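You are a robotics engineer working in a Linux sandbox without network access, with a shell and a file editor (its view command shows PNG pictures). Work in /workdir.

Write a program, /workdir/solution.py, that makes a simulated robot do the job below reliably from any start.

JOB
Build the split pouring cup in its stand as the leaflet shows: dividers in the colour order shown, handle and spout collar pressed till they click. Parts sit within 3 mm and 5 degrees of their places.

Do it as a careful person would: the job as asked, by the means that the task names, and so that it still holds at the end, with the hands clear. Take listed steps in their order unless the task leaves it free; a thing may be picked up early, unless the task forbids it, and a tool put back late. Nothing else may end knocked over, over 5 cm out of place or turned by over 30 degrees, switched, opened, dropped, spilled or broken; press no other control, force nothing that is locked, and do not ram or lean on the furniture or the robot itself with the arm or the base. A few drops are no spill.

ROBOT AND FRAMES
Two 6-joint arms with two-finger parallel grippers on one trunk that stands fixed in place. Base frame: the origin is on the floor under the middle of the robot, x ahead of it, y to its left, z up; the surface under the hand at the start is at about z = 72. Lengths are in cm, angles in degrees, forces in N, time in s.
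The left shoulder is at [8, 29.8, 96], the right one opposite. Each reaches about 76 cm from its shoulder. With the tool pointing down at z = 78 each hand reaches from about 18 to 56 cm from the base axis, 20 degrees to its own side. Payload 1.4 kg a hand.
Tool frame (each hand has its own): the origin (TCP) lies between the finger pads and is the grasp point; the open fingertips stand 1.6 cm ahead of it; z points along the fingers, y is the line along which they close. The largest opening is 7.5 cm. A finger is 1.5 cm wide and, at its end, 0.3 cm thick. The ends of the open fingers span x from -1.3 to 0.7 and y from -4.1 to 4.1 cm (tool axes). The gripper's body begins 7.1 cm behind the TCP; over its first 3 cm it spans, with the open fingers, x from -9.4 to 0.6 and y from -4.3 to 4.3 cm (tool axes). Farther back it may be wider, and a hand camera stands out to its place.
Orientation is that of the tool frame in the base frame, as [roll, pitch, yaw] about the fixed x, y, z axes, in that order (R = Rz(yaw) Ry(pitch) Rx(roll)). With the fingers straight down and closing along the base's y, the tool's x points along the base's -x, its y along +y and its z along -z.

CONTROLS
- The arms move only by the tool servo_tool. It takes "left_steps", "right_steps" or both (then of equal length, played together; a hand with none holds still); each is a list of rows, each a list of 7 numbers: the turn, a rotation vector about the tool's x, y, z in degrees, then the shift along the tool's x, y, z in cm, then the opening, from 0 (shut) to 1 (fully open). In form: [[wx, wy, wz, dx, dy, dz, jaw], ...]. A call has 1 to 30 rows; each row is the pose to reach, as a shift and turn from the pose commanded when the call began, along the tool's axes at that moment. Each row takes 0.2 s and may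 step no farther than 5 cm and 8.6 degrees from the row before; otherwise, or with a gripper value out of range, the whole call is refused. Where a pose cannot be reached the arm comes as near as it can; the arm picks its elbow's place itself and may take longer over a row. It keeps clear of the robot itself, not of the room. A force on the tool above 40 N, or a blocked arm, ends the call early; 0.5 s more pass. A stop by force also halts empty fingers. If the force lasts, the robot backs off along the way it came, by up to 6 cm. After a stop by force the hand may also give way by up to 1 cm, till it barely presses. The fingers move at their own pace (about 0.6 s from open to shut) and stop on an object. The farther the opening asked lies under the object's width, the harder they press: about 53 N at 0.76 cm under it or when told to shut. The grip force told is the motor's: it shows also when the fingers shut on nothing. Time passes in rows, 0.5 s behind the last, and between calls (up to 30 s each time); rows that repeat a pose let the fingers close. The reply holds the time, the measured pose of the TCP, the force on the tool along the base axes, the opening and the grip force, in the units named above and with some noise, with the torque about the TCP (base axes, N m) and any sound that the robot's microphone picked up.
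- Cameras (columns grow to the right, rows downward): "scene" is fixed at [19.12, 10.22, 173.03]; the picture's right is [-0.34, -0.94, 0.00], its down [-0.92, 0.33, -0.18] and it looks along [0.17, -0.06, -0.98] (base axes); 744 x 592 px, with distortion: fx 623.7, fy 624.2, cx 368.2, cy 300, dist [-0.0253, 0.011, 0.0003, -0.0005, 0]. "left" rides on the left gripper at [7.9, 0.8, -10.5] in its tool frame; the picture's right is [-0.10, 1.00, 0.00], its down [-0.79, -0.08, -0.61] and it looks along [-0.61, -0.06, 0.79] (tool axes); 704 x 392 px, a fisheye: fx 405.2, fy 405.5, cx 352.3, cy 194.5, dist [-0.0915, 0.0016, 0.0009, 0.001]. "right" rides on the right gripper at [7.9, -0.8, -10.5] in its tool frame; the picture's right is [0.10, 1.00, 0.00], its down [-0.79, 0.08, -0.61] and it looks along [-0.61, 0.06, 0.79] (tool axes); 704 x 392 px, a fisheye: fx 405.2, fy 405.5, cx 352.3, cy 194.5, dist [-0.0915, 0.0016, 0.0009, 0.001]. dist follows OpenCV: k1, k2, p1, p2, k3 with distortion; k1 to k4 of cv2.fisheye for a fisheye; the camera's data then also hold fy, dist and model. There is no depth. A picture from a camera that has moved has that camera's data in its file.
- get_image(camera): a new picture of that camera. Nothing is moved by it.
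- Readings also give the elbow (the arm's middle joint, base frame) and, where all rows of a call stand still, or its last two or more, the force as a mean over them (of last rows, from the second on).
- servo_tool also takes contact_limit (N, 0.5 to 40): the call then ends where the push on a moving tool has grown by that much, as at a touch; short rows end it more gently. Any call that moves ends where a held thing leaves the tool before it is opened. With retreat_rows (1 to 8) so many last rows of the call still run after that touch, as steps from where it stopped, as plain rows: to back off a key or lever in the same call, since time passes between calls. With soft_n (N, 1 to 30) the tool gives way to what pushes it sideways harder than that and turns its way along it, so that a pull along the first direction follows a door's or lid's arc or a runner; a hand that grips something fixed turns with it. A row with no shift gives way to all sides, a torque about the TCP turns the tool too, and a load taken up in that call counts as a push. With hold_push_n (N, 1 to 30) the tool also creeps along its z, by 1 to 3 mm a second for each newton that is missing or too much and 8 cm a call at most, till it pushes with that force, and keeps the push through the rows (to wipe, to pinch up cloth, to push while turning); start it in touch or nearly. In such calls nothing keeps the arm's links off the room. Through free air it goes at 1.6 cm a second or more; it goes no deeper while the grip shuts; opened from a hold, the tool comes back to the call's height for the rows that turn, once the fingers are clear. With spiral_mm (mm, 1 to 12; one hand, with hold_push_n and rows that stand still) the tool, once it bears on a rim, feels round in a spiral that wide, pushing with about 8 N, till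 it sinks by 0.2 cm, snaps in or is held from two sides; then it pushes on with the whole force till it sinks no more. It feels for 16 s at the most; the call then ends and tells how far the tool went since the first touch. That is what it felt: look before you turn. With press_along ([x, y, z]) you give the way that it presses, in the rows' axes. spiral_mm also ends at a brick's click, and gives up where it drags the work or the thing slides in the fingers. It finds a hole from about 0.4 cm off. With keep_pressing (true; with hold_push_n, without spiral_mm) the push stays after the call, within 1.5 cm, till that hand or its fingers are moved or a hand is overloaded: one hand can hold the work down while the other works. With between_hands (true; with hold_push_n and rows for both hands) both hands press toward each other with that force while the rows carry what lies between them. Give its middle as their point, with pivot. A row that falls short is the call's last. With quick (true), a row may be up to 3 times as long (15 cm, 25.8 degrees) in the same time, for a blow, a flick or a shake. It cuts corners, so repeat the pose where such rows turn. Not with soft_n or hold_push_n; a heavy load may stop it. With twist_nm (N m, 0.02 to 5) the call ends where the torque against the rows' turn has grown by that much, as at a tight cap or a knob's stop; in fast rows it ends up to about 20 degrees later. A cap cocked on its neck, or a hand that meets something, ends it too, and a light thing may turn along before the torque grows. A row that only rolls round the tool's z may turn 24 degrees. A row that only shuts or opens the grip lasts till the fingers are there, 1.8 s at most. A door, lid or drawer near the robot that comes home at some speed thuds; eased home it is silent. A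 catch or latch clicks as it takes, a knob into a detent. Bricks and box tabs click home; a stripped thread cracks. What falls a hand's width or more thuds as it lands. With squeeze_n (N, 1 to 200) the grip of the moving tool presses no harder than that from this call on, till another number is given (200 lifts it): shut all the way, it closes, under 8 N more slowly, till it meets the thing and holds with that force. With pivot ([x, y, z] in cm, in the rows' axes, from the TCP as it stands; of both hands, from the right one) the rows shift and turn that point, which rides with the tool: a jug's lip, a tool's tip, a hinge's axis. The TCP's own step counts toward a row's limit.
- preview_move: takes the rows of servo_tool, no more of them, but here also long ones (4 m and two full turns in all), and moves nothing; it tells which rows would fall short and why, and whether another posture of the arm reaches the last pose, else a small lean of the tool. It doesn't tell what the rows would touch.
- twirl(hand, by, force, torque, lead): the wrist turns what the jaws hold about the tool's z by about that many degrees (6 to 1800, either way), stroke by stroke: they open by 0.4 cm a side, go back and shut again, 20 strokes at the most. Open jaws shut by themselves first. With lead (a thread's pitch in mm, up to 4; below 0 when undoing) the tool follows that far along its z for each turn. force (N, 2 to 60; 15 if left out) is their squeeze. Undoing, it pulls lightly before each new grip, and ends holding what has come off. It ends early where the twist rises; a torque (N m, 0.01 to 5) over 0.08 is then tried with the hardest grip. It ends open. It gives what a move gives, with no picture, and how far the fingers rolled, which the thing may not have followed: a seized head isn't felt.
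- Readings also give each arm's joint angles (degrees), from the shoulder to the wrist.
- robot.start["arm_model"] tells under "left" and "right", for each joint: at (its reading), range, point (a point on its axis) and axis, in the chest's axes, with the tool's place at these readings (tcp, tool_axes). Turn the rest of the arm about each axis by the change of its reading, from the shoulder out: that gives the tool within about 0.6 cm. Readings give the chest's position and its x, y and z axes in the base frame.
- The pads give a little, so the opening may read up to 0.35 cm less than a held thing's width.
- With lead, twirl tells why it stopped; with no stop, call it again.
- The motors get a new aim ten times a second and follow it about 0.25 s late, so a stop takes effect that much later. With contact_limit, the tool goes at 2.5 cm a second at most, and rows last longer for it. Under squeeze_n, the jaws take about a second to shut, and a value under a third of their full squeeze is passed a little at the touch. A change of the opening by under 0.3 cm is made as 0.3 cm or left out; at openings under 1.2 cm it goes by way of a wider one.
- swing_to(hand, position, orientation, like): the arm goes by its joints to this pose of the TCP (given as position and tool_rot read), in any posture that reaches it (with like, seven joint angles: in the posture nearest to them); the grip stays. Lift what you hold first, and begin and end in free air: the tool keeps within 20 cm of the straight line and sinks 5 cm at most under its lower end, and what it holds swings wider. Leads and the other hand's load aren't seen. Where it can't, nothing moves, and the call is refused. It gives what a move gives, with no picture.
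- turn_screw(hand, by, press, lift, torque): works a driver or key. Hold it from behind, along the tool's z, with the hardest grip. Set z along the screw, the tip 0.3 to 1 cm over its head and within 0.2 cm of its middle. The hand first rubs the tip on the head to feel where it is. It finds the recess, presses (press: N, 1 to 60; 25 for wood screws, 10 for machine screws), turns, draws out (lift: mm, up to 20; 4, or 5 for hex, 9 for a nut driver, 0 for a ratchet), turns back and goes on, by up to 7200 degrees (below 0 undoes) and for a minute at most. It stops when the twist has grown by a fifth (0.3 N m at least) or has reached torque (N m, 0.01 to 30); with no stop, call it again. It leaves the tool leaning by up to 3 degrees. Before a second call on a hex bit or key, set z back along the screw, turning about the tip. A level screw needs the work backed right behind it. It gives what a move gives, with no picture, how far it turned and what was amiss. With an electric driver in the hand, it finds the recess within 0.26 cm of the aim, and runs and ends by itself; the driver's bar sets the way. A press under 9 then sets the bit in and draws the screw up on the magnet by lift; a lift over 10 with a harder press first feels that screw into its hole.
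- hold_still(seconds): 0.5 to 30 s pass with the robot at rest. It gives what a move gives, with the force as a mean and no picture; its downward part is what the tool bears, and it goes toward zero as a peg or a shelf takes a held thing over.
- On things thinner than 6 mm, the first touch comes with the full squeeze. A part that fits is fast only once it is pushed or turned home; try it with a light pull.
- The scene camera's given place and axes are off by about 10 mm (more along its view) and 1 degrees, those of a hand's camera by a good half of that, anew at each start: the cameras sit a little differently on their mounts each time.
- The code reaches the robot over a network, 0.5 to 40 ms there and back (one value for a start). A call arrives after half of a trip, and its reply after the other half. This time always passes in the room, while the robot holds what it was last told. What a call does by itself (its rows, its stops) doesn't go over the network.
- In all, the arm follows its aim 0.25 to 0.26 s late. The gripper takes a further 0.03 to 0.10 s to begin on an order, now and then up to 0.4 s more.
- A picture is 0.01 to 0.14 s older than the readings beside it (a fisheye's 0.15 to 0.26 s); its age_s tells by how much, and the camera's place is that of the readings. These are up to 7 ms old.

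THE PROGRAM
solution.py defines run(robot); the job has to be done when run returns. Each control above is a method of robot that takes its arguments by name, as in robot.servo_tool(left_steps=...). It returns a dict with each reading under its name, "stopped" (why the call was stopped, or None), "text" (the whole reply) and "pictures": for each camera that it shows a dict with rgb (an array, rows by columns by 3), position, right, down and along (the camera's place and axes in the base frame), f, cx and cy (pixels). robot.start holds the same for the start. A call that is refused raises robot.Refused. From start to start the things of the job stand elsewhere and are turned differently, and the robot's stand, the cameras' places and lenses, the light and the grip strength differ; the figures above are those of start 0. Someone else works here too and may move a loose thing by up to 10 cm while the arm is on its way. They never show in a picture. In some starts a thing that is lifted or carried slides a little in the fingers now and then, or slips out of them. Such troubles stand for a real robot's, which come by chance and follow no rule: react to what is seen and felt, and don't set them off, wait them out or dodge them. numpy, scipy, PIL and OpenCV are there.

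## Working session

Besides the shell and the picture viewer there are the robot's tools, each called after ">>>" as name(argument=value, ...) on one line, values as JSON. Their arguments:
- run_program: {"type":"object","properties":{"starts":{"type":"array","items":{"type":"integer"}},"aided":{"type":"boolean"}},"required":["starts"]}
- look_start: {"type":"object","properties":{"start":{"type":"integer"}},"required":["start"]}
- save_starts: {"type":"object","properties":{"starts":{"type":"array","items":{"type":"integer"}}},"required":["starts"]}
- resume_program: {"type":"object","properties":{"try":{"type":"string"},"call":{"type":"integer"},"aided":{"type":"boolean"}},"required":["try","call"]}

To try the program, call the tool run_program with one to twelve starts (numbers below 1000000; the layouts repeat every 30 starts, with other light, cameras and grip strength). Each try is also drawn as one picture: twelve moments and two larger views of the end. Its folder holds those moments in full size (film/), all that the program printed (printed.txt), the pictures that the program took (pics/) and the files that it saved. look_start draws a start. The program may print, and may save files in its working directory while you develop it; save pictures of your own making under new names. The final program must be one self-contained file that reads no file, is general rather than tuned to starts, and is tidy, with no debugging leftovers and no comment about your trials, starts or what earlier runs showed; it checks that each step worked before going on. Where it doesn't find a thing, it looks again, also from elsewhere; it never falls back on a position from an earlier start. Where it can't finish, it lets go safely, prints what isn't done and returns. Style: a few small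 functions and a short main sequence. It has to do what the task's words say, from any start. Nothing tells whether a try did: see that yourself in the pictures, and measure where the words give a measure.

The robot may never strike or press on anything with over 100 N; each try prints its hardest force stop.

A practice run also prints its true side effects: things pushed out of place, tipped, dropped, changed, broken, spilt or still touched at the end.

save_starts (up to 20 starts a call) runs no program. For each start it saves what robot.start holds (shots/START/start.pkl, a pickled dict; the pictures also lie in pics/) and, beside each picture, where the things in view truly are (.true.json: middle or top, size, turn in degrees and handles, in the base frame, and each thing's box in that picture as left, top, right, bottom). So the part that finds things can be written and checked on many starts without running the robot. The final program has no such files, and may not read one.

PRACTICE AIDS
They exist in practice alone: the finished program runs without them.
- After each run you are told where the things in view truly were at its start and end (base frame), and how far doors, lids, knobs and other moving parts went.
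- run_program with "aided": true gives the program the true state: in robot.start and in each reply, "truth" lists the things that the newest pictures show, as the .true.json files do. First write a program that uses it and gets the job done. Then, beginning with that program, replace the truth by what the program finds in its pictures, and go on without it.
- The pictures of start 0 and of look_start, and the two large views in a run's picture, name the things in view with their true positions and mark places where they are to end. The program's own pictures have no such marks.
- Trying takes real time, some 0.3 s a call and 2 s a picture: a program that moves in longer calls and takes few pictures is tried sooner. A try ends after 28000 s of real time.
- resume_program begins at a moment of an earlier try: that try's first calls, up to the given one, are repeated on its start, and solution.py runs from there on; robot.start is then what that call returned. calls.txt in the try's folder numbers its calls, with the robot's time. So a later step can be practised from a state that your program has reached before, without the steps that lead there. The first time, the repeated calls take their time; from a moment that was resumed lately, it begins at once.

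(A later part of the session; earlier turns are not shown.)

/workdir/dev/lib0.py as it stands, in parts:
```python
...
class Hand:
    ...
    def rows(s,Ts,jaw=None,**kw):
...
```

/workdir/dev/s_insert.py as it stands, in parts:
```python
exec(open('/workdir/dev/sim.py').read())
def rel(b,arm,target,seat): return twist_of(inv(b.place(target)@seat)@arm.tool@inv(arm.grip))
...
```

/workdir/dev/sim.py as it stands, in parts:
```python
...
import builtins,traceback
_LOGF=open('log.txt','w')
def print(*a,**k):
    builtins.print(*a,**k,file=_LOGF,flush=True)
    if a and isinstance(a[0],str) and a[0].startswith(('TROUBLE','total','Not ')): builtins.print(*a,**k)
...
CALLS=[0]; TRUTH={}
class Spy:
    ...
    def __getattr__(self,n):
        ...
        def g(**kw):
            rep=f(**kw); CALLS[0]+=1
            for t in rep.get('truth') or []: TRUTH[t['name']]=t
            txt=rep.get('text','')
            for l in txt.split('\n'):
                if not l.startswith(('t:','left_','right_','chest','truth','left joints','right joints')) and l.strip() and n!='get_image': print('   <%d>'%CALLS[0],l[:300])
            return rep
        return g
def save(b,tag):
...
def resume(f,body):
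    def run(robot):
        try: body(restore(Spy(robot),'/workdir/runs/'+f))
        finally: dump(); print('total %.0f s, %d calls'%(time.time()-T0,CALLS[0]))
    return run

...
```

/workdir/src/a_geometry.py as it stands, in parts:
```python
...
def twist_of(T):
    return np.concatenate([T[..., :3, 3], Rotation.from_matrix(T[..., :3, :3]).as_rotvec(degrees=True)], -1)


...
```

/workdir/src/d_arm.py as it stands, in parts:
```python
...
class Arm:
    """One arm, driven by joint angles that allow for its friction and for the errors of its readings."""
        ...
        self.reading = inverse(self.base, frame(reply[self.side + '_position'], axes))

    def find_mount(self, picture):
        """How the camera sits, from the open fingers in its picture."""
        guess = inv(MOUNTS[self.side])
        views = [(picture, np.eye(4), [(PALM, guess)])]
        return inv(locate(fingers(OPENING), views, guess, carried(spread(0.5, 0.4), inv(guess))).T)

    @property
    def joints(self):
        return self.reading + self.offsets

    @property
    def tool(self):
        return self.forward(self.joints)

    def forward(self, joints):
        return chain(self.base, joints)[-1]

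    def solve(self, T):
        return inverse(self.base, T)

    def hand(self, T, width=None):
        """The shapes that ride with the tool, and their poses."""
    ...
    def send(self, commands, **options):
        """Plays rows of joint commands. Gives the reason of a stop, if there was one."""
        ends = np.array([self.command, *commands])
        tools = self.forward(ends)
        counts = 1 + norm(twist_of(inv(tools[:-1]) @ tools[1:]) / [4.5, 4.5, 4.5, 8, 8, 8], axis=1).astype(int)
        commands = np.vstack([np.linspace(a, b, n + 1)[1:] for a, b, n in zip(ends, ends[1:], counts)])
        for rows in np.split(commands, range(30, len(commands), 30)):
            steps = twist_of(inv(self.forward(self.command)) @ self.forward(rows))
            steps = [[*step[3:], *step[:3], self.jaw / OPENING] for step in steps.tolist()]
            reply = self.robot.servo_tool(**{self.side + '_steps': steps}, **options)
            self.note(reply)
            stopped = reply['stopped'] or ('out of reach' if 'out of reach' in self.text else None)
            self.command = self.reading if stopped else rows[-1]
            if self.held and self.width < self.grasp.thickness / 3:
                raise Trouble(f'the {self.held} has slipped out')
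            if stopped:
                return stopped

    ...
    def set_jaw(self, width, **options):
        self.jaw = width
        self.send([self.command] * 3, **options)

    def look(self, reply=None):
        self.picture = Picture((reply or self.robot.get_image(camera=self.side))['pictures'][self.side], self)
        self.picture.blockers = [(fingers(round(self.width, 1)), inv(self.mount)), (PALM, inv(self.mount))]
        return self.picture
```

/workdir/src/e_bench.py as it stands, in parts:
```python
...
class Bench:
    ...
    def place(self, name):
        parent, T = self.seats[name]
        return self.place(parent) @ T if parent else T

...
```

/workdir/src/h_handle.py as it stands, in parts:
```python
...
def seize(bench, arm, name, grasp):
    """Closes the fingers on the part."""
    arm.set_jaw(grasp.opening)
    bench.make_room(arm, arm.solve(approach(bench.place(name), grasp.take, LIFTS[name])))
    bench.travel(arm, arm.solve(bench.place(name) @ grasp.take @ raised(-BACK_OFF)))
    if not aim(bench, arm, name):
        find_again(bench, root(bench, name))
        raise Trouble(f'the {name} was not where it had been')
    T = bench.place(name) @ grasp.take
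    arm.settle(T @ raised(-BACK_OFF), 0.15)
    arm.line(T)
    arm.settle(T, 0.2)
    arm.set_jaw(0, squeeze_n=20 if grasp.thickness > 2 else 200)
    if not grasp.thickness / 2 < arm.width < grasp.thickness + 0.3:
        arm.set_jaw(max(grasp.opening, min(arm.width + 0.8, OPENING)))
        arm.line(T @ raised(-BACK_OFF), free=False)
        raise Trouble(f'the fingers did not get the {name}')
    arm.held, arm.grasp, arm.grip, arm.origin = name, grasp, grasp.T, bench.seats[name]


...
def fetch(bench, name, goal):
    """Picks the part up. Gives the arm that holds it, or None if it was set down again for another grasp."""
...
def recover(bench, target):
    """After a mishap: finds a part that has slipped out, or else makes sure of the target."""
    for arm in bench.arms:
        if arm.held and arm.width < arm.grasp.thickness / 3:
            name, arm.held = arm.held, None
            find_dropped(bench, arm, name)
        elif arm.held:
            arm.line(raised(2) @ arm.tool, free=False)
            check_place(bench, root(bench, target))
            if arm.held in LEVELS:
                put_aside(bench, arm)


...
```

```bash
cd /workdir; for s in 69 71 82 118; do echo "=== $s"; grep -n -B7 "^TROUBLE" runs/033_start$s/log.txt | cut -c1-170 | head -90; done
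```

```text
=== 69
19-leaflet 2 0.7 [0.64 0.72 0.73 0.85 0.82] 1.1234031170606613
20-== checkpoint body call 18 260 s
21-   f000 <21> l body 270 0.72 [ 0.56  1.26  0.5   0.62  0.36 -0.48]
22-plan body right [   4.12   -0.17    8.58 -148.44   19.54   85.7 ] False
23-   f001 <24> r body 228 0.70 [-0.58 -0.37 -0.04 -0.66 -0.04 -2.69]
24-   f002 <31> r body 44 0.87 [-1.13 -0.01 -0.07 -0.22  0.7  -0.24]
25-== checkpoint body_picked call 31 303 s
26:TROUBLE the right arm was held up
=== 71
18-found body [ 73.97   2.45  71.96   0.     0.   -60.29]
19-stand 0 9 [[741.0, 292.0], [702.0, 245.0]] 1
20-stand 1 9 [[741.0, 292.0], [702.0, 245.0]] 2
21-found stand [  61.84   -7.3    72.41   -0.     -0.   -133.77]
22-leaflet 0 0.74 [0.78 0.78 0.86 0.82 0.89] 1.2588662281632423
23-== checkpoint body call 19 308 s
24-   f000 <22> r body 237 0.71 [ 0.19  5.27  0.21  0.32  0.22 -0.03]
25:TROUBLE no grasp brings the body to its place
26-== checkpoint trouble22 call 22 326 s
27-   f001 <24> l body 176 0.77 [ 0.23  2.62 -0.22 -0.42 -0.25  0.27]
28:TROUBLE no grasp brings the body to its place
29-== checkpoint trouble24 call 24 333 s
30-   f002 <27> l body 289 0.75 [ 0.31 -0.08 -0.25 -1.11 -0.39  0.29]
31:TROUBLE no grasp brings the body to its place
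32-== checkpoint trouble27 call 27 345 s
33-   f003 <31> l body 280 0.72 [-0.13 -0.87  0.1  -1.06 -0.39 -0.74]
34:TROUBLE no grasp brings the body to its place
35-== checkpoint trouble31 call 31 356 s
36-   f004 <35> r body 271 0.73 [-1.36  2.17  0.04  0.89  0.19  0.21]
37:TROUBLE no grasp brings the body to its place
38-== checkpoint trouble35 call 35 369 s
39-   f005 <39> l body 234 0.65 [ 1.71 -1.31  0.28  0.7   0.14  0.34]
40:TROUBLE no grasp brings the body to its place
41-== checkpoint trouble39 call 39 385 s
42-   f006 <44> l body 283 0.70 [-0.41 -0.45  0.03 -0.53 -0.57 -0.09]
43:TROUBLE no grasp brings the body to its place
44-== checkpoint trouble44 call 44 401 s
45-   f007 <47> r body 303 0.80 [-1.54  1.79 -0.22  0.67  0.2   0.1 ]
46:TROUBLE no grasp brings the body to its place
47-== checkpoint trouble47 call 47 410 s
48-   f008 <50> l body 272 0.72 [ 1.67 -1.65  0.19 -0.6  -0.51  0.23]
49:TROUBLE no grasp brings the body to its place
50-== checkpoint trouble50 call 50 421 s
51-   f009 <52> r body 251 0.72 [-1.71  2.03 -0.07  0.71  0.36 -0.24]
52:TROUBLE no grasp brings the body to its place
=== 82
46-   f015 <81> r body 219 0.75 [-0.16  0.04 -0.03  0.09  0.86 -0.06]
47-  result body [-0.15  0.04 -0.03  0.09  0.81 -0.05]
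48-== checkpoint blue call 81 438 s
49-   f016 <83> r holder 136 0.43 [-0.45  0.58  0.23 -0.3   0.42 -1.29]
50-plan blue left [ -0.    -0.53   9.67 -98.86  98.86  44.01] False
51-   f017 <89> l holder 53 0.62 [-0.34  1.19 -0.05  0.3  -0.01  1.15]
52-   f018 <89> l blue 32 0.56 [-0.15  0.02 -0.03 -0.96  1.16 -1.58]
53:TROUBLE the fingers did not get the blue
54-== checkpoint trouble99 call 99 466 s
55-   f019 <102> l holder 146 0.56 [-0.25 -0.35  0.38 -0.16 -0.45 -0.23]
56-plan blue left [ -0.    -0.53   9.67 -98.86  98.86  44.01] False
57-   f020 <106> l holder 83 0.68 [ 0.18  0.31 -0.37  0.03 -0.1   0.13]
58-   f021 <106> l blue 29 0.37 [-0.1   0.01 -0.04 -0.25  1.27  0.67]
59:TROUBLE the fingers did not get the blue
60-== checkpoint trouble115 call 115 491 s
61-   f022 <117> r holder 149 0.55 [ 0.31 -0.84 -0.25  0.14 -0.05 -0.27]
62-plan blue left [ -0.    -0.53   9.67 -98.86  98.86  44.01] False
63-   f023 <120> l holder 78 0.71 [-0.07  0.84  0.25  0.07  0.02  0.21]
64-   f024 <120> l blue 53 0.62 [ 0.04  0.01 -0.02  0.2  -0.48 -1.04]
65:TROUBLE the fingers did not get the blue
--
90-   f037 <193> r blue 28 0.35 [-0.19 -0.36 -0.17 -2.42 -0.62  1.78]
91-  result blue [-0.17 -0.35 -0.13 -2.27 -0.44  0.51]
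92-== checkpoint yellow call 193 654 s
93-   f038 <196> l holder 172 0.66 [ 0.1  -0.14 -0.07 -0.06 -0.41 -0.4 ]
94-plan yellow left [ -0.    -0.53   9.67 -98.86  98.86  44.01] False
95-   f039 <199> l holder 76 0.75 [ 0.26  0.2   0.12  0.23 -0.21  0.03]
96-   f040 <199> l yellow 33 0.40 [-0.08  0.02 -0.02 -0.73  1.18 -2.98]
97:TROUBLE the fingers did not get the yellow
98-== checkpoint trouble206 call 206 673 s
99-   f041 <208> l holder 163 0.59 [ 0.2   0.12  0.19  0.52 -0.89 -1.06]
100-plan yellow left [ -0.    -0.53   9.67 -98.86  98.86  44.01] False
101-   f042 <211> l holder 73 0.70 [-0.05 -0.07 -0.2   0.06 -0.1   0.35]
102-   f043 <211> l yellow 39 0.49 [-0.05  0.01 -0.04 -0.29 -0.   -1.34]
103:TROUBLE the fingers did not get the yellow
--
154-   f069 <343> r purple 26 0.36 [-0.23  0.01 -0.34  0.03  0.63 -0.31]
155-  result purple [-0.14  0.05 -0.19  0.15  0.51 -0.13]
156-== checkpoint teal call 343 947 s
157-   f070 <346> r holder 184 0.64 [ 0.07 -0.61 -0.06 -0.08  0.33 -1.43]
158-plan teal left [  -0.     -0.51    9.69 -100.18  100.18   42.52] False
159-   f071 <350> l holder 117 0.61 [ 0.22  0.75  0.08  0.32 -0.32  0.14]
160-   f072 <350> l teal 35 0.42 [-0.12  0.01 -0.06 -0.39  1.21 -0.94]
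161:TROUBLE the fingers did not get the teal
162-== checkpoint trouble356 call 356 965 s
163-   f073 <359> l holder 182 0.55 [-0.13 -0.14  0.02 -1.   -0.55 -0.44]
164-plan teal left [  -0.     -0.51    9.69 -100.18  100.18   42.52] False
165-   f074 <363> l holder 115 0.61 [ 0.16 -0.05 -0.13 -0.06 -0.13  0.35]
166-   f075 <363> l teal 34 0.42 [ 0.02 -0.01 -0.04  0.67 -0.32 -0.94]
167:TROUBLE the fingers did not get the teal
--
294-   f139 <702> r collar 146 0.44 [-0.02 -0.05  0.36  0.2   0.03 -0.23]
295-  seen [-0.35  0.21  2.67 -2.87 -0.34  0.15]
296-  down [-0.57 -0.59  0.97  6.5  -3.    0.  ] [-0.49 -0.68  0.91  6.4  -3.03  0.07]
297-  down [ 0.28  0.26  0.97  6.5  -3.    0.  ] [ 0.15  0.22  0.95  6.09 -3.06 -0.  ]
298-  down [ 0.3   0.29  0.56  3.25 -1.5   0.  ] [ 0.17  0.2   0.96  3.17 -1.14  0.24]
299-  down [0.25 0.25 0.2  0.   0.   0.  ] [0.19 0.59 0.94 1.01 0.03 0.02]
300-  down [ 0.   0.  -0.3  0.   0.   0. ] [ 0.09  0.95  0.9   2.65  0.18 -0.02]
301:TROUBLE the collar does not go into the body
=== 118
24-   f004 <44> l body 216 0.57 [-0.01  0.4   0.11  1.03  0.1  -0.88]
25-plan body left [   3.71    0.      7.92  149.23    0.   -100.65] [  67.5    5.    72.    -0.    -0.  -150. ]
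26-   f005 <49> l body 53 0.81 [-0.03 -0.32 -0.19 -0.08  0.25  0.25]
27-   f006 <56> l body 64 0.87 [-0.04  0.   -0.14 -0.13 -0.11 -0.54]
28-   f007 <59> l body 50 0.69 [-0.1  -0.02  0.06 -0.27  0.61 -0.3 ]
29-   f008 <66> r body 144 0.64 [ 0.06  0.54 -0.02 -0.23  0.17 -1.73]
30-plan body right [  3.57   0.     8.21 161.78   0.   -78.91] False
31:TROUBLE there is no clear way for the left arm
--
51-   f020 <119> l body 242 0.71 [-0.05  0.05  0.01 -0.07 -0.22 -0.07]
52-  result body [-0.05  0.05  0.01 -0.07 -0.21 -0.06]
53-== checkpoint blue call 119 488 s
54-   f021 <123> r holder 144 0.54 [ 0.02 -0.38  0.06 -0.42  0.36 -1.4 ]
55-plan blue left [ -0.    -0.53   9.67 -98.86  98.86  44.01] False
56-   f022 <129> l holder 104 0.79 [ 0.22  0.39 -0.21  0.11 -0.21  0.25]
57-   f023 <129> l blue 37 0.43 [-0.01  0.01 -0.07 -0.73  0.73 -3.88]
58:TROUBLE the fingers did not get the blue
59-== checkpoint trouble137 call 137 521 s
60-   f024 <140> r holder 152 0.49 [ 0.03 -0.42 -0.08 -0.94  0.15 -2.  ]
61-plan blue left [ -0.    -0.53   9.67 -98.86  98.86  44.01] False
62-   f025 <143> l holder 99 0.77 [-0.01  0.3   0.13  0.27 -0.24  0.1 ]
63-   f026 <143> l blue 27 0.39 [-0.03  0.01 -0.02 -0.4   0.27 -1.29]
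64:TROUBLE the fingers did not get the blue
65-== checkpoint trouble151 call 151 542 s
66-   f027 <154> l holder 183 0.71 [ 0.2  -0.45  0.01 -0.14 -0.66 -2.83]
67-plan blue left [ -0.    -0.53   9.67 -98.86  98.86  44.01] False
68-   f028 <158> l holder 102 0.78 [ 0.1   0.21  0.01  0.38 -0.2  -0.2 ]
69-   f029 <158> l blue 34 0.39 [ 0.07  0.01  0.   -0.11 -1.18 -1.57]
70:TROUBLE the fingers did not get the blue
--
98-   f043 <224> r holder 156 0.77 [ 0.3  -1.07  0.12 -0.23  0.54 -8.74]
99-plan yellow right [  0.39   0.    10.19 171.19   0.   -55.62] False
100-   f044 <229> r holder 15 0.43 [ 0.06  0.22 -0.04  0.13 -0.09 -0.24]
101-holder 0 2 [[45.0, -26.0], [-15.0, -34.0]] 1
102-holder 1 3 [[74.0, -34.0], [-40.0, -63.0]] 2
103-holder 2 4 [[112.0, -43.0], [-61.0, -56.0]] 3
104-found holder [  44.09   -0.36   72.     -0.     -0.   -148.72]
105:TROUBLE the yellow was not where it had been
--
156-   f070 <373> l purple 16 0.33 [ 0.12  0.   -0.11 -0.51 -0.65 -0.56]
157-  result purple [ 0.08 -0.01 -0.05 -0.25 -0.51 -0.17]
158-== checkpoint teal call 373 999 s
159-   f071 <376> r holder 180 0.70 [ 0.13 -0.16  0.1   0.1   0.49  0.11]
160-plan teal left [  -0.     -0.49    9.72 -101.5   101.5    41.01] False
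161-   f072 <382> l holder 165 0.80 [-0.07  0.41 -0.08  0.35 -0.18 -0.27]
162-   f073 <382> l teal 58 0.66 [-0.16 -0.   -0.05 -0.22 -3.66  0.45]
163:TROUBLE the fingers did not get the teal
--
170-== checkpoint teal_picked call 406 1049 s
171-   f078 <410> l teal 34 0.43 [ 0.06  0.1  -0.02  0.38 -0.21  0.08]
172-   f079 <412> r body 154 0.61 [-0.06 -0.23 -0.73 -0.05 -0.11 -0.03]
173-   f080 <412> r teal 64 0.51 [ 0.19 -0.48  0.15 -1.26 -0.23 -0.29]
174-   f081 <414> r body 180 0.70 [ 0.34  0.05  0.14 -0.14 -0.26 -0.58]
175-   f082 <414> r teal 59 0.48 [-0.05 -0.36 -0.01 -0.81  0.4  -0.04]
176-  seen [ 0.18 -0.42  9.03 -0.9  -0.27 -0.36]
177:TROUBLE the left arm does not get to its place
```

```bash
cd /workdir && python3 - <<'E'
s=open('dev/sim.py').read()
s=s.replace("""            txt=rep.get('text','')
""","""            txt=rep.get('text','')
            if n=='servo_tool':
                sd='left' if 'left_steps' in kw else 'right'; rows=kw[sd+'_steps']
                builtins.print(CALLS[0],sd[0],len(rows),'t %.1f'%rep['t'],np.array(rep[sd+'_position']),np.array(rep[sd+'_tool_rot']),'w',rep[sd+'_width'],'jaw %.2f'%(rows[-1][6]*7.5),'g',rep[sd+'_grip_force'],'F',rep[sd+'_contact_force'],rep['stopped'] or '',file=_TR,flush=True)
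""")
s=s.replace("_LOGF=open('log.txt','w')","_LOGF=open('log.txt','w'); _TR=open('trace.txt','w')")
open('dev/sim.py','w').write(s)
E
sed -n 26,60p runs/033_start69/log.txt | cut -c1-170; grep -n "seen\|down\|plan\|TROUB" runs/033_start82/log.txt | sed -n '/plan collar/,$p' | cut -c1-150
cat > solution.py <<'E'
exec(open('/workdir/dev/sim.py').read())
def tr(b):
    b.arms[0].robot.get_image(camera='scene'); c=TRUTH['blue divider']; h=TRUTH['divider holder']
    return 'TRUE blue %s %s %s hold %s %s %s'%(c['centre'],c['tilt'],c['yaw'],h['centre'],h['tilt'],h['yaw'])
_sj=Arm.set_jaw
def go(b):
    def sj(self,w,**o):
        print('before',tr(b),self.width); _sj(self,w,**o); print('jaw',w,tr(b),self.width); b.look(self)
        if w==0: _sj(self,w); print('again',self.width)
    Arm.set_jaw=sj
    for k in range(3):
        try: fetch(b,'blue',b.place('body')@GROOVES[0]); break
        except Trouble as e: print('TROUBLE',e)
run=resume('033_start82/ck_blue.pkl',go)
E
```

```text
TROUBLE the right arm was held up
== checkpoint trouble33 call 33 307 s
   f003 <37> l stand 281 0.63 [ 0.09  0.99 -0.17  0.17 -0.23 -0.15]
   f004 <41> r body 46 0.91 [ 0.04 -0.02 -0.04  0.01 -0.46  0.21]
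   f005 <54> l body 323 0.83 [-0.05  0.65 -0.07  0.51 -0.09  0.15]
plan body right [  3.61   0.     8.15 158.93   0.   -84.5 ] False
   f006 <60> r body 170 0.76 [ 0.04 -0.44  0.05 -0.06  0.99  0.16]
   f007 <74> r body 49 0.88 [ 0.07 -0.25 -0.29 -0.09  0.08  2.89]
== checkpoint body_picked call 74 383 s
   f008 <85> r body 40 0.82 [ 0.88  0.03 -0.31 -0.36 -6.12 -1.46]
   f009 <87> l stand 129 0.55 [ 0.19 -0.    0.06  0.41 -0.21 -0.02]
   f010 <87> l body 250 0.77 [-0.12  0.48  0.02  0.16 -1.25 -1.24]
   f011 <90> l stand 196 0.69 [-0.08  0.08  0.02  0.3  -0.19 -0.25]
   f012 <90> l body 208 0.71 [-0.13  0.51 -0.01 -0.04 -0.87 -1.02]
  seen [ 0.66 -0.6   2.15 -0.15 -6.85 -2.44]
   f013 <97> l stand 189 0.66 [-0.29  0.42  0.17  0.33 -0.08 -0.02]
   f014 <97> l body 231 0.76 [ 0.06  0.17 -0.14 -0.12 -0.29 -0.17]
  seen [ 0.03 -0.18  1.84 -0.05 -0.25 -0.03]
  down [0.   0.   1.05 0.   0.   0.  ] [ 0.12 -0.01  1.12  0.09 -0.13  0.11]
  down [0.   0.   0.25 0.   0.   0.  ] [ 0.12 -0.05  0.24 -0.03 -0.34  0.08]
  down [-0.  -0.  -0.3  0.   0.   0. ] [-0.12 -0.01 -0.05  0.13  0.37  0.1 ]
   f015 <112> l stand 156 0.55 [-0.55  0.37  0.12  0.17 -0.25  0.62]
   f016 <112> l body 277 0.80 [-0.06  0.06  0.01 -0.04 -0.46 -0.04]
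  result body [-0.06  0.06  0.01 -0.05 -0.45 -0.03]
== checkpoint blue call 112 457 s
   f017 <115> l holder 185 0.72 [ 0.39  0.21 -0.32 -0.14 -0.71  0.15]
plan blue left [ -0.    -0.53   9.67 -98.86  98.86  44.01] False
   f018 <119> l holder 75 0.80 [-0.09  0.09 -0.14 -0.04 -0.3   0.3 ]
   f019 <119> l blue 48 0.61 [-0.07  0.   -0.03 -0.18  0.91 -1.89]
   f020 <126> l blue 26 0.42 [ 0.04  0.31  0.07  0.76 -0.18 -0.11]
== checkpoint blue_picked call 126 480 s
   f021 <131> l blue 26 0.43 [ 0.06  0.21 -0.02  0.57 -0.26 -0.05]
   f022 <134> r body 251 0.73 [ 0.39 -0.07 -0.32  0.05  0.06 -1.03]
   f023 <134> r blue 70 0.57 [-0.16 -0.7   0.05 -1.44  0.21  0.24]
   f024 <136> r body 234 0.73 [-0.17 -0.25  0.36  0.33  0.3   0.06]
248:plan collar left [  6.13   0.42   2.88 123.13 123.13  -8.61] [  60.    17.5   72.    -0.    -0.  -180. ]
253:plan collar left [   6.13   -0.09    2.82 -101.5   101.5    41.01] False
262:  seen [ 0.05  0.37  1.92  0.27 -0.77 -0.09]
263:  down [-0.57 -0.59  0.97  6.5  -3.    0.  ] [-0.64 -0.48  1.11  6.8  -2.76  0.1 ]
264:  down [ 0.28  0.26  0.97  6.5  -3.    0.  ] [ 0.08  0.4   1.11  6.8  -2.83  0.02]
265:  down [ 0.3   0.29  0.56  3.25 -1.5   0.  ] [ 0.19  0.36  0.77  3.41 -1.46  0.13]
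266:  down [0.25 0.25 0.2  0.   0.   0.  ] [ 0.25  0.6   0.69  0.77  0.03 -0.25]
267:  down [ 0.   0.  -0.3  0.   0.   0. ] [ 0.06  0.74  0.69  1.69  0.13 -0.04]
273:  seen [ 0.23  0.01  2.82 -0.19  0.35  0.05]
274:  down [-0.57 -0.59  0.97  6.5  -3.    0.  ] [-0.57 -0.52  1.03  6.81 -2.97  0.07]
275:  down [ 0.28  0.26  0.97  6.5  -3.    0.  ] [ 0.27  0.07  0.77  5.9  -3.03 -0.06]
276:  down [ 0.3   0.29  0.56  3.25 -1.5   0.  ] [ 0.24  0.01  0.7   2.62 -1.5   0.08]
277:  down [0.25 0.25 0.2  0.   0.   0.  ] [ 0.24  0.69  0.73  1.27 -0.04  0.04]
278:  down [ 0.   0.  -0.3  0.   0.   0. ] [-0.02  0.87  0.73  2.3   0.11 -0.07]
284:  seen [ 0.18  0.08  2.66 -1.    0.08 -0.33]
285:  down [-0.57 -0.59  0.97  6.5  -3.    0.  ] [-0.52 -0.45  1.14  6.64 -2.96  0.01]
286:  down [ 0.28  0.26  0.97  6.5  -3.    0.  ] [ 0.06  0.03  0.89  5.95 -2.9   0.22]
287:  down [ 0.3   0.29  0.56  3.25 -1.5   0.  ] [ 0.09  0.02  0.79  2.57 -1.28  0.14]
288:  down [0.25 0.25 0.2  0.   0.   0.  ] [0.17 0.71 0.84 1.11 0.03 0.09]
289:  down [ 0.   0.  -0.3  0.   0.   0. ] [ 0.05  0.87  0.79  2.33  0.15 -0.02]
295:  seen [-0.35  0.21  2.67 -2.87 -0.34  0.15]
296:  down [-0.57 -0.59  0.97  6.5  -3.    0.  ] [-0.49 -0.68  0.91  6.4  -3.03  0.07]
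297:  down [ 0.28  0.26  0.97  6.5  -3.    0.  ] [ 0.15  0.22  0.95  6.09 -3.06 -0.  ]
298:  down [ 0.3   0.29  0.56  3.25 -1.5   0.  ] [ 0.17  0.2   0.96  3.17 -1.14  0.24]
299:  down [0.25 0.25 0.2  0.   0.   0.  ] [0.19 0.59 0.94 1.01 0.03 0.02]
300:  down [ 0.   0.  -0.3  0.   0.   0. ] [ 0.09  0.95  0.9   2.65  0.18 -0.02]
301:TROUBLE the collar does not go into the body
306:plan collar left [  6.13  -0.13   2.77 -98.86  98.86  44.01] False
315:  seen [-0.11  0.01  1.86  0.54 -0.16 -0.28]
316:  down [-0.57 -0.59  0.97  6.5  -3.    0.  ] [-0.66 -0.74  0.72  6.22 -2.93  0.11]
317:  down [ 0.28  0.26  0.97  6.5  -3.    0.  ] [ 0.14  0.07  0.81  6.02 -2.8   0.27]
318:  down [ 0.3   0.29  0.56  3.25 -1.5   0.  ] [ 0.18  0.03  0.62  2.67 -1.39  0.13]
319:  down [0.25 0.25 0.2  0.   0.   0.  ] [ 0.15  0.02  0.13 -0.54  0.13  0.14]
320:  down [ 0.   0.  -0.3  0.   0.   0. ] [-0.06  0.03 -0.06  0.16  0.08  0.04]
```

>>> resume_program(try="033_start82", call=81, aided=true)

```text
start 82: the program ran to its end; ended at 219 s after 22 calls; force stops 0; side effects: sc blue is still touched; picture: runs/034_start82/film.png
truly, at the start (base frame, cm): split cup body middle [68.9, 5.5, 76.2], turned 20.0 degrees; blue divider middle [44.9, 7.4, 77.5], turned -124.0 degrees; yellow divider middle [40.8, 1.4, 77.5], turned -124.0 degrees; purple divider middle [38.8, -1.5, 77.5], turned -124.0 degrees; teal divider middle [46.9, 10.3, 77.5], turned -124.0 degrees; red divider middle [42.8, 4.4, 77.5], turned -124.0 degrees; cup handle middle [36.1, -5.5, 78.1], turned -124.0 degrees; spout collar middle [57.5, 15.1, 73.4], turned 121.0 degrees; divider holder middle [41.3, 2.2, 76.1], turned -124.0 degrees; cup stand middle [56.2, -8.1, 74.1], turned -135.0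 degrees; yellow painting t-shirt middle [25.7, -40.6, 72.2], its own corners (two of the hem, then the upper outer ends) [[30.4, -68.7, 72.2], [53.9, -45.2, 72.2], [35.5, -14.6, 72.3], [-0.2, -50.3, 72.3]], the middle of its top edge [11.4, -26.2, 72.2], 100% lying open
truly, at the end (base frame, cm): split cup body middle [55.9, -7.6, 77.4], turned -135.0 degrees; blue divider middle [45.2, 7.3, 82.2], turned -126.0 degrees; yellow divider middle [40.8, 1.4, 77.5], turned -124.0 degrees; purple divider middle [38.8, -1.5, 77.5], turned -124.0 degrees; teal divider middle [46.9, 10.3, 77.5], turned -124.0 degrees; red divider middle [42.8, 4.4, 77.5], turned -124.0 degrees; cup handle middle [36.1, -5.5, 78.1], turned -124.0 degrees; spout collar middle [57.5, 15.1, 73.4], turned 121.0 degrees; divider holder middle [41.4, 2.2, 76.1], turned -124.0 degrees; cup stand middle [56.2, -8.1, 74.1], turned -135.0 degrees; yellow painting t-shirt middle [25.7, -40.6, 72.2], its own corners (two of the hem, then the upper outer ends) [[30.4, -68.7, 72.2], [53.9, -45.2, 72.2], [35.5, -14.6, 72.3], [-0.2, -50.3, 72.3]], the middle of its top edge [11.4, -26.2, 72.2], 100% lying open; split cup leaflet middle [75.0, -18.8, 85.3], turned -129.0 degrees
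total 190 s, 103 calls
```

```bash
cd /workdir && cut -c1-190 runs/034_start82/log.txt; cat runs/034_start82/trace.txt | cut -c1-170; sed -n 30,36p runs/033_start69/calls.txt
```

```text
   f000 <83> r holder 146 0.46 [-0.44  0.61  0.24 -0.56  0.41 -1.34]
plan blue left [ -0.    -0.53   9.67 -98.86  98.86  44.01] False
before TRUE blue [44.9, 7.4, 77.5] 2 -124.0 hold [41.3, 2.2, 76.1] 0 -124.0 1.65
jaw 1.4 TRUE blue [44.9, 7.4, 77.5] 2 -124.0 hold [41.3, 2.2, 76.1] 0 -124.0 1.35
   f001 <92> l holder 51 0.60 [-0.45  1.08 -0.06  0.25 -0.01  1.06]
   f002 <92> l blue 51 0.63 [-0.1   0.   -0.05 -0.33  1.08 -1.65]
before TRUE blue [44.9, 7.4, 77.5] 2 -124.0 hold [41.3, 2.2, 76.1] 0 -124.0 1.35
jaw 0 TRUE blue [44.9, 7.5, 77.6] 1 -125.0 hold [41.3, 2.2, 76.1] 0 -124.0 0.17
again 0.17
   f003 <103> l blue 22 0.35 [ 0.02  0.26  0.    0.67 -0.13 -0.32]
total 190 s, 103 calls
82 r 14 t 194.2 [34.9   2.46 98.84] [-116.3  -22.2  -69.7] w 0.95 jaw 1.00 g 0.0 F [1.1, -1.7, -1.8] 
85 l 3 t 196.0 [59.39 -2.55 85.62] [178.3  47.6 130.4] w 1.35 jaw 1.40 g 0.0 F [4.5, -2.6, -0.4] 
88 r 13 t 199.3 [35.72 -5.12 94.18] [-140.3    2.8  -81.8] w 0.95 jaw 1.00 g 0.1 F [0.1, 1.0, -1.1] 
89 r 27 t 205.3 [ 36.88 -29.46 108.09] [178.8  34.6 176.8] w 0.95 jaw 1.00 g 0.0 F [-0.2, 0.5, -1.4] 
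90 l 13 t 208.6 [43.48  6.96 88.33] [176.4  49.3 139.8] w 1.35 jaw 1.40 g 0.0 F [2.9, -0.6, 0.1] 
91 l 4 t 209.9 [41.44  9.18 85.47] [176.4  49.  139.6] w 1.35 jaw 1.40 g 0.0 F [0.5, -0.7, -1.2] 
93 l 2 t 211.5 [42.57  8.79 85.33] [174.3  48.5 138.2] w 1.35 jaw 1.40 g 0.1 F [-2.6, 1.2, 1.1] 
94 l 2 t 212.4 [42.1   9.03 84.88] [174.9  47.4 138.1] w 1.35 jaw 1.40 g 0.1 F [0.3, -0.5, 1.0] 
95 l 5 t 214.0 [44.85  7.35 82.32] [174.6  47.8 138. ] w 1.35 jaw 1.40 g 0.0 F [-1.2, 2.1, 0.6] 
96 l 2 t 214.9 [44.58  7.5  82.12] [174.4  47.5 137.9] w 1.35 jaw 1.40 g 0.1 F [2.8, -0.6, -1.0] 
98 l 3 t 216.3 [44.5   7.52 82.13] [174.6  47.6 137.9] w 0.17 jaw 0.00 g 54.8 F [2.2, -1.9, 0.7] 
101 l 3 t 217.6 [44.49  7.52 82.13] [174.6  47.6 137.9] w 0.17 jaw 0.00 g 56.4 F [2.4, -1.5, 0.6] 
102 l 6 t 219.3 [44.78  7.34 86.8 ] [174.6  47.8 137.9] w 0.17 jaw 0.00 g 56.3 F [0.0, 0.2, -2.1] 
30 90.1 s servo_tool
31 90.1 s get_image
32 92.0 s servo_tool
33 92.9 s servo_tool
34 94.2 s servo_tool
35 99.6 s servo_tool
36 102.5 s servo_tool
```

```bash
cd /workdir && sed -n 66,112p runs/033_start118/log.txt | cut -c1-150; sed -n 177,200p runs/033_start118/log.txt | cut -c1-150; grep " holder " runs/033_start118/log.txt | cut -c1-90 | tail -22
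```

```text
   f027 <154> l holder 183 0.71 [ 0.2  -0.45  0.01 -0.14 -0.66 -2.83]
plan blue left [ -0.    -0.53   9.67 -98.86  98.86  44.01] False
   f028 <158> l holder 102 0.78 [ 0.1   0.21  0.01  0.38 -0.2  -0.2 ]
   f029 <158> l blue 34 0.39 [ 0.07  0.01  0.   -0.11 -1.18 -1.57]
TROUBLE the fingers did not get the blue
== checkpoint trouble164 call 164 568 s
   f030 <166> r holder 175 0.64 [ 0.42 -0.63  0.    0.08  0.31 -7.74]
plan blue left [ -0.    -0.53   9.67 -98.86  98.86  44.01] False
   f031 <169> l holder 85 0.74 [-0.34 -0.13 -0.06  0.37 -0.2   0.48]
   f032 <169> l blue 25 0.30 [ 0.05  0.01 -0.01  0.22  2.57 -1.4 ]
   f033 <175> l blue 29 0.39 [ 0.05  0.41 -0.08  1.62 -0.23  0.02]
== checkpoint blue_picked call 175 585 s
   f034 <181> l blue 35 0.47 [ 0.06  0.21 -0.01  0.49 -0.26  0.04]
   f035 <183> r body 190 0.76 [-0.35 -0.26 -0.17  0.09  0.39 -0.06]
   f036 <183> r blue 60 0.47 [ 0.53 -0.2  -0.11 -0.72 -0.13  0.23]
   f037 <186> r body 204 0.64 [ 0.14 -0.04 -0.19 -0.01  0.04  0.24]
   f038 <186> r blue 62 0.50 [ 0.31 -0.2  -0.12 -1.02  0.05 -0.52]
  seen [ 0.34  0.01  8.58 -0.47  0.02  0.05]
   f039 <197> r body 212 0.68 [ 0.25 -0.34 -0.54  0.18  0.04  0.29]
   f040 <197> r blue 62 0.49 [ 0.05 -0.01 -0.01 -0.14  0.08 -0.22]
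  seen [-0.12  0.22  8.68  0.35  0.16 -0.05]
  down [0.   0.   7.68 0.   0.   0.  ] [-0.01 -0.05  7.63 -0.04  0.05  0.08]
  down [0.   0.   6.88 0.   0.   0.  ] [ 0.01 -0.    6.94 -0.03 -0.01  0.  ]
  down [0.   0.   5.44 0.   0.   0.  ] [-0.02 -0.03  5.38  0.07 -0.    0.  ]
  down [0.   0.   4.01 0.   0.   0.  ] [ 0.03 -0.01  3.95 -0.03 -0.01  0.  ]
  down [0.   0.   2.57 0.   0.   0.  ] [ 0.03 -0.03  2.45  0.06  0.06 -0.02]
  down [0.   0.   1.14 0.   0.   0.  ] [0.01 0.03 1.02 0.16 0.07 0.08]
  down [-0.  -0.  -0.3  0.   0.   0. ] [-0.01  0.22 -0.09  0.55  0.17 -0.35]
   f041 <222> r body 218 0.77 [ 0.42 -0.27 -0.55 -0.24 -0.15 -0.3 ]
   f042 <222> r blue 24 0.32 [-0.41 -0.18 -0.08 -1.97  0.41  0.68]
  result blue [-0.33 -0.19  0.01 -1.79  0.39  0.26]
== checkpoint yellow call 222 689 s
   f043 <224> r holder 156 0.77 [ 0.3  -1.07  0.12 -0.23  0.54 -8.74]
plan yellow right [  0.39   0.    10.19 171.19   0.   -55.62] False
   f044 <229> r holder 15 0.43 [ 0.06  0.22 -0.04  0.13 -0.09 -0.24]
holder 0 2 [[45.0, -26.0], [-15.0, -34.0]] 1
holder 1 3 [[74.0, -34.0], [-40.0, -63.0]] 2
holder 2 4 [[112.0, -43.0], [-61.0, -56.0]] 3
found holder [  44.09   -0.36   72.     -0.     -0.   -148.72]
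TROUBLE the yellow was not where it had been
== checkpoint trouble241 call 241 754 s
   f045 <243> l holder 204 0.70 [-0.27  0.15 -0.13  0.23 -0.1   0.14]
plan yellow right [  0.39   0.    10.19 171.19   0.   -55.62] False
   f046 <247> r holder 19 0.55 [ 0.    0.1  -0.    0.05  0.03 -0.59]
   f047 <247> r yellow 25 0.60 [ 0.1  -0.01 -0.07 -0.21  3.48  0.37]
   f048 <254> r yellow 43 0.64 [ 0.02 -0.    0.11 -0.01 -0.16  0.04]
== checkpoint yellow_picked call 254 778 s
TROUBLE the left arm does not get to its place
== checkpoint trouble424 call 424 1087 s
   f083 <429> r stand 128 0.40 [ 0.11 -0.3  -0.4  -0.15  0.02 -0.07]
== checkpoint teal_picked call 429 1108 s
   f084 <432> l teal 36 0.47 [ 0.06  0.12  0.    0.64 -0.19  0.1 ]
   f085 <435> r body 165 0.61 [-0.01  0.16 -0.12  0.2   0.07 -0.42]
   f086 <435> r teal 67 0.53 [ 0.16 -0.55 -0.46 -1.11 -0.21  0.4 ]
   f087 <437> r body 161 0.56 [ 0.14 -0.39  0.11 -0.36  0.46  1.52]
   f088 <437> r teal 76 0.62 [ 0.14 -0.43 -0.44 -0.39  0.16 -0.35]
  seen [ 0.12 -0.4   8.55  0.08 -0.14  0.18]
   f089 <446> r body 216 0.77 [ 0.38 -0.74 -0.67 -1.29 -0.45 -0.03]
   f090 <446> r teal 76 0.62 [ 0.04  0.21  0.17  1.01  0.27 -0.05]
  seen [ 0.    0.14  8.69  0.81  0.08 -0.07]
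  down [0.   0.   7.68 0.   0.   0.  ] [ 0.04 -0.01  7.6  -0.07 -0.14  0.08]
  down [0.   0.   6.88 0.   0.   0.  ] [-0.   -0.02  6.96 -0.08 -0.07  0.05]
  down [0.   0.   5.44 0.   0.   0.  ] [ 0.05 -0.03  5.41  0.01  0.01 -0.07]
  down [0.   0.   4.01 0.   0.   0.  ] [ 0.01 -0.01  3.97  0.01  0.01 -0.07]
  down [0.   0.   2.57 0.   0.   0.  ] [ 0.06  0.01  2.52  0.12 -0.05  0.05]
  down [0.   0.   1.14 0.   0.   0.  ] [ 0.14 -0.    1.14 -0.08 -0.07 -0.05]
  down [-0.  -0.  -0.3  0.   0.   0. ] [ 0.02  0.26 -0.1   0.51  0.06 -0.27]
   f091 <467> r body 175 0.70 [ 0.13 -0.45 -0.44 -0.06  0.04 -0.07]
   f092 <467> r teal 20 0.44 [-0.17  0.17 -0.17 -0.14  0.19  1.39]
  result teal [-0.08  0.09 -0.09 -0.24  0.15  0.44]
== checkpoint red call 467 1186 s
   f022 <129> l holder 104 0.79 [ 0.22  0.39 -0.21  0.11 -0.21  0.25]
   f024 <140> r holder 152 0.49 [ 0.03 -0.42 -0.08 -0.94  0.15 -2.  ]
   f025 <143> l holder 99 0.77 [-0.01  0.3   0.13  0.27 -0.24  0.1 ]
   f027 <154> l holder 183 0.71 [ 0.2  -0.45  0.01 -0.14 -0.66 -2.83]
   f028 <158> l holder 102 0.78 [ 0.1   0.21  0.01  0.38 -0.2  -0.2 ]
   f030 <166> r holder 175 0.64 [ 0.42 -0.63  0.    0.08  0.31 -7.74]
   f031 <169> l holder 85 0.74 [-0.34 -0.13 -0.06  0.37 -0.2   0.48]
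   f043 <224> r holder 156 0.77 [ 0.3  -1.07  0.12 -0.23  0.54 -8.74]
   f044 <229> r holder 15 0.43 [ 0.06  0.22 -0.04  0.13 -0.09 -0.24]
found holder [  44.09   -0.36   72.     -0.     -0.   -148.72]
   f045 <243> l holder 204 0.70 [-0.27  0.15 -0.13  0.23 -0.1   0.14]
   f046 <247> r holder 19 0.55 [ 0.    0.1  -0.    0.05  0.03 -0.59]
   f058 <307> l holder 183 0.72 [ 0.29  0.1  -0.02  0.55 -0.25  0.78]
   f059 <312> r holder 38 0.58 [-0.07 -0.26  0.08 -0.17  0.16 -0.4 ]
   f071 <376> r holder 180 0.70 [ 0.13 -0.16  0.1   0.1   0.49  0.11]
   f072 <382> l holder 165 0.80 [-0.07  0.41 -0.08  0.35 -0.18 -0.27]
   f074 <396> l holder 223 0.80 [ 0.15  0.06 -0.17  0.06 -0.57 -0.02]
   f075 <400> l holder 147 0.76 [-0.41  0.    0.14  0.4  -0.21  0.02]
   f093 <470> r holder 208 0.72 [ 0.29 -0.47  0.11 -0.34  0.03  0.87]
   f094 <474> l holder 129 0.74 [-0.07  0.47 -0.11  0.31 -0.19 -0.02]
   f106 <531> r holder 262 0.82 [-0.02 -0.44  0.24 -0.75  0.34 -0.35]
   f107 <537> l holder 134 0.83 [ 0.13  0.26 -0.11  0.19 -0.74 -0.35]
```

View /workdir/runs/033_start118/film.png

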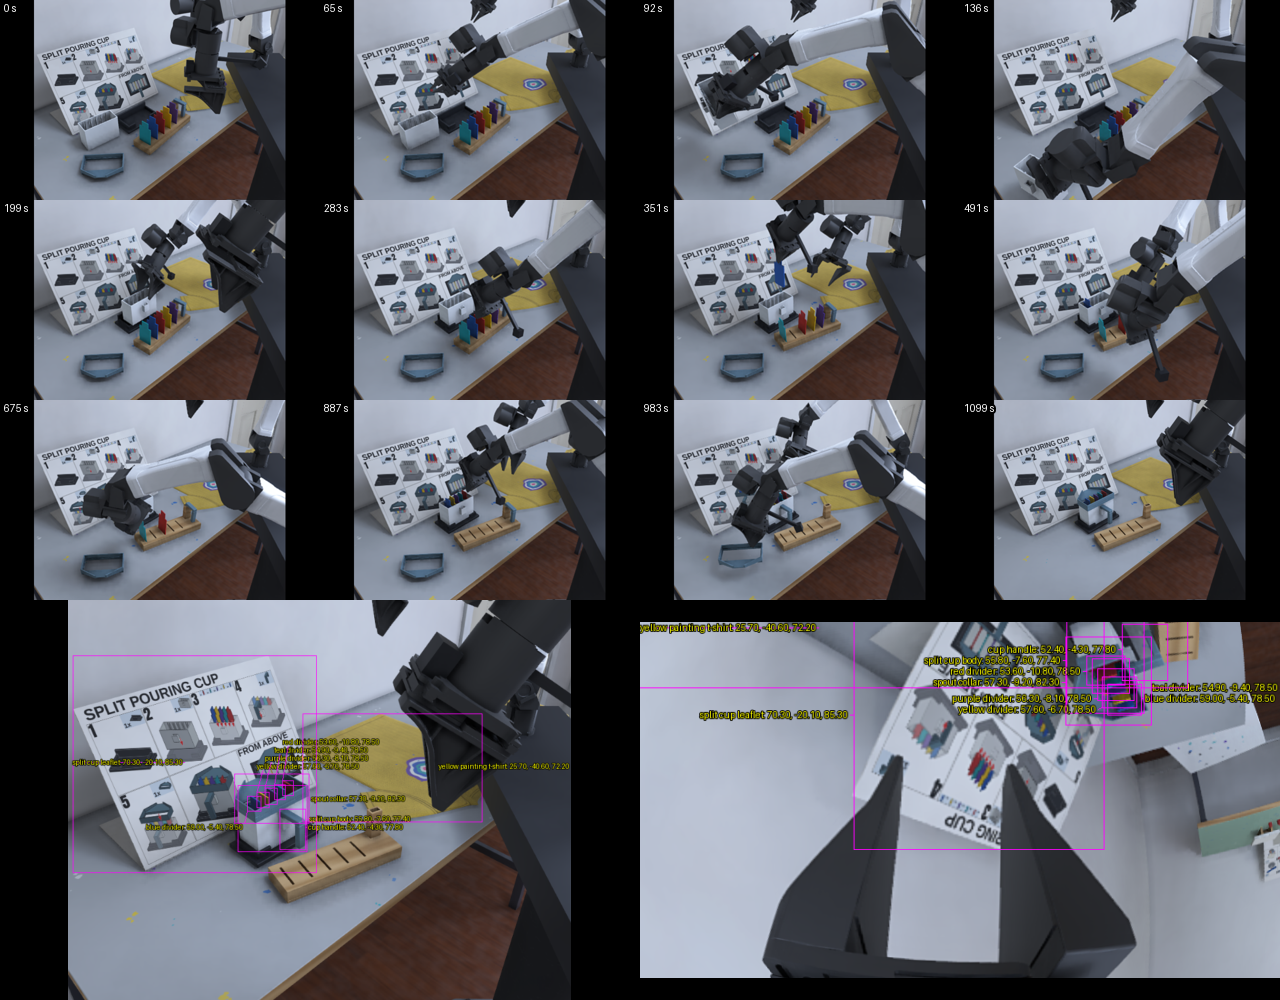

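```bash
cd /workdir && cat > solution.py <<'E'
exec(open('/workdir/dev/sim.py').read())
def tr(b):
    b.arms[0].robot.get_image(camera='scene'); c=TRUTH.get('blue divider',{}); h=TRUTH.get('divider holder',{})
    return 'TRUE blue %s %s %s hold %s %s %s'%(c.get('centre'),c.get('tilt'),c.get('yaw'),h.get('centre'),h.get('tilt'),h.get('yaw'))
_s=Arm.send
def go(b):
    def send(self,c,**o):
        r=_s(self,c,**o); print(CALLS[0],self.side[0],len(c),self.width,twist_of(inv(b.place('holder'))@self.tool)[:3],tr(b)); return r
    Arm.send=send
    print(tr(b))
    fetch(b,'blue',b.place('body')@GROOVES[0])
    r=b.arms[1]; r.set_jaw(0,squeeze_n=200); r.set_jaw(0)
run=resume('033_start118/ck_trouble151.pkl',go)
E
python3 - <<'E'
def sub(f,a,b):
    s=open('src/'+f).read(); assert s.count(a)==1,(f,a,s.count(a)); open('src/'+f,'w').write(s.replace(a,b))
sub('d_arm.py',"self.held and self.width < self.grasp.thickness / 3:","self.held and self.empty:")
sub('d_arm.py',"""    @property
    def tool(self):
        return self.forward(self.joints)
""","""    @property
    def tool(self):
        return self.forward(self.joints)

    @property
    def empty(self):
        return self.width < max(0.04, self.grasp.thickness - 0.7)
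""")
sub('h_handle.py',"arm.held and arm.width < arm.grasp.thickness / 3:","arm.held and arm.empty:")
sub('h_handle.py',"""    if not grasp.thickness / 2 < arm.width < grasp.thickness + 0.3:
""","""    arm.grasp = grasp
    if arm.empty or arm.width > grasp.thickness + 0.3:
""")
sub('h_handle.py',"arm.held, arm.grasp, arm.grip, arm.origin = name, grasp, grasp.T, bench.seats[name]","arm.held, arm.grip, arm.origin = name, grasp.T, bench.seats[name]")
E
```

```text
(no output)
```

>>> resume_program(try="033_start118", call=151, aided=true)

```text
start 118: the program ran to its end; ended at 336 s after 28 calls; force stops 0; side effects: sc blue is still touched; picture: runs/035_start118/film.png
truly, at the start (base frame, cm): split cup body middle [68.5, 2.3, 76.2], turned 40.0 degrees; blue divider middle [49.9, 3.6, 77.5], turned -128.0 degrees; yellow divider middle [45.5, -2.0, 77.5], turned -128.0 degrees; purple divider middle [43.3, -4.8, 77.5], turned -128.0 degrees; teal divider middle [52.2, 6.5, 77.5], turned -128.0 degrees; red divider middle [47.7, 0.8, 77.5], turned -128.0 degrees; cup handle middle [40.4, -8.6, 78.1], turned -128.0 degrees; spout collar middle [64.5, 16.6, 73.4], turned 5.0 degrees; divider holder middle [46.1, -1.2, 76.1], turned -128.0 degrees; cup stand middle [56.2, -8.1, 74.1], turned -135.0 degrees; yellow painting t-shirt middle [25.7, -40.6, 72.2], its own corners (two of the hem, then the upper outer ends) [[30.3, -68.7, 72.2], [53.9, -45.2, 72.2], [35.5, -14.6, 72.3], [-0.2, -50.3, 72.3]], the middle of its top edge [11.4, -26.2, 72.2], 100% lying open; split cup leaflet middle [70.3, -20.1, 85.3], turned -135.0 degrees
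truly, at the end (base frame, cm): split cup body middle [55.8, -7.6, 77.4], turned -135.0 degrees; blue divider middle [50.0, 2.9, 81.8], turned -139.0 degrees; yellow divider middle [44.5, -1.4, 77.5], turned -140.0 degrees; purple divider middle [41.4, -4.2, 77.5], turned -140.0 degrees; teal divider middle [52.9, 5.5, 77.5], turned -140.0 degrees; red divider middle [47.3, 0.9, 77.5], turned -140.0 degrees; cup handle middle [37.8, -7.1, 78.1], turned -140.0 degrees; spout collar middle [64.5, 16.6, 73.4], turned 5.0 degrees; divider holder middle [44.9, -1.1, 76.1], turned -140.0 degrees; cup stand middle [56.2, -8.1, 74.1], turned -135.0 degrees; split cup leaflet middle [70.3, -20.1, 85.3], turned -135.0 degrees; yellow painting t-shirt middle [25.7, -40.6, 72.2], its own corners (two of the hem, then the upper outer ends) [[30.3, -68.7, 72.2], [53.9, -45.2, 72.2], [35.5, -14.6, 72.3], [-0.2, -50.3, 72.3]], the middle of its top edge [11.4, -26.2, 72.2], 100% lying open
total 287 s, 179 calls
```

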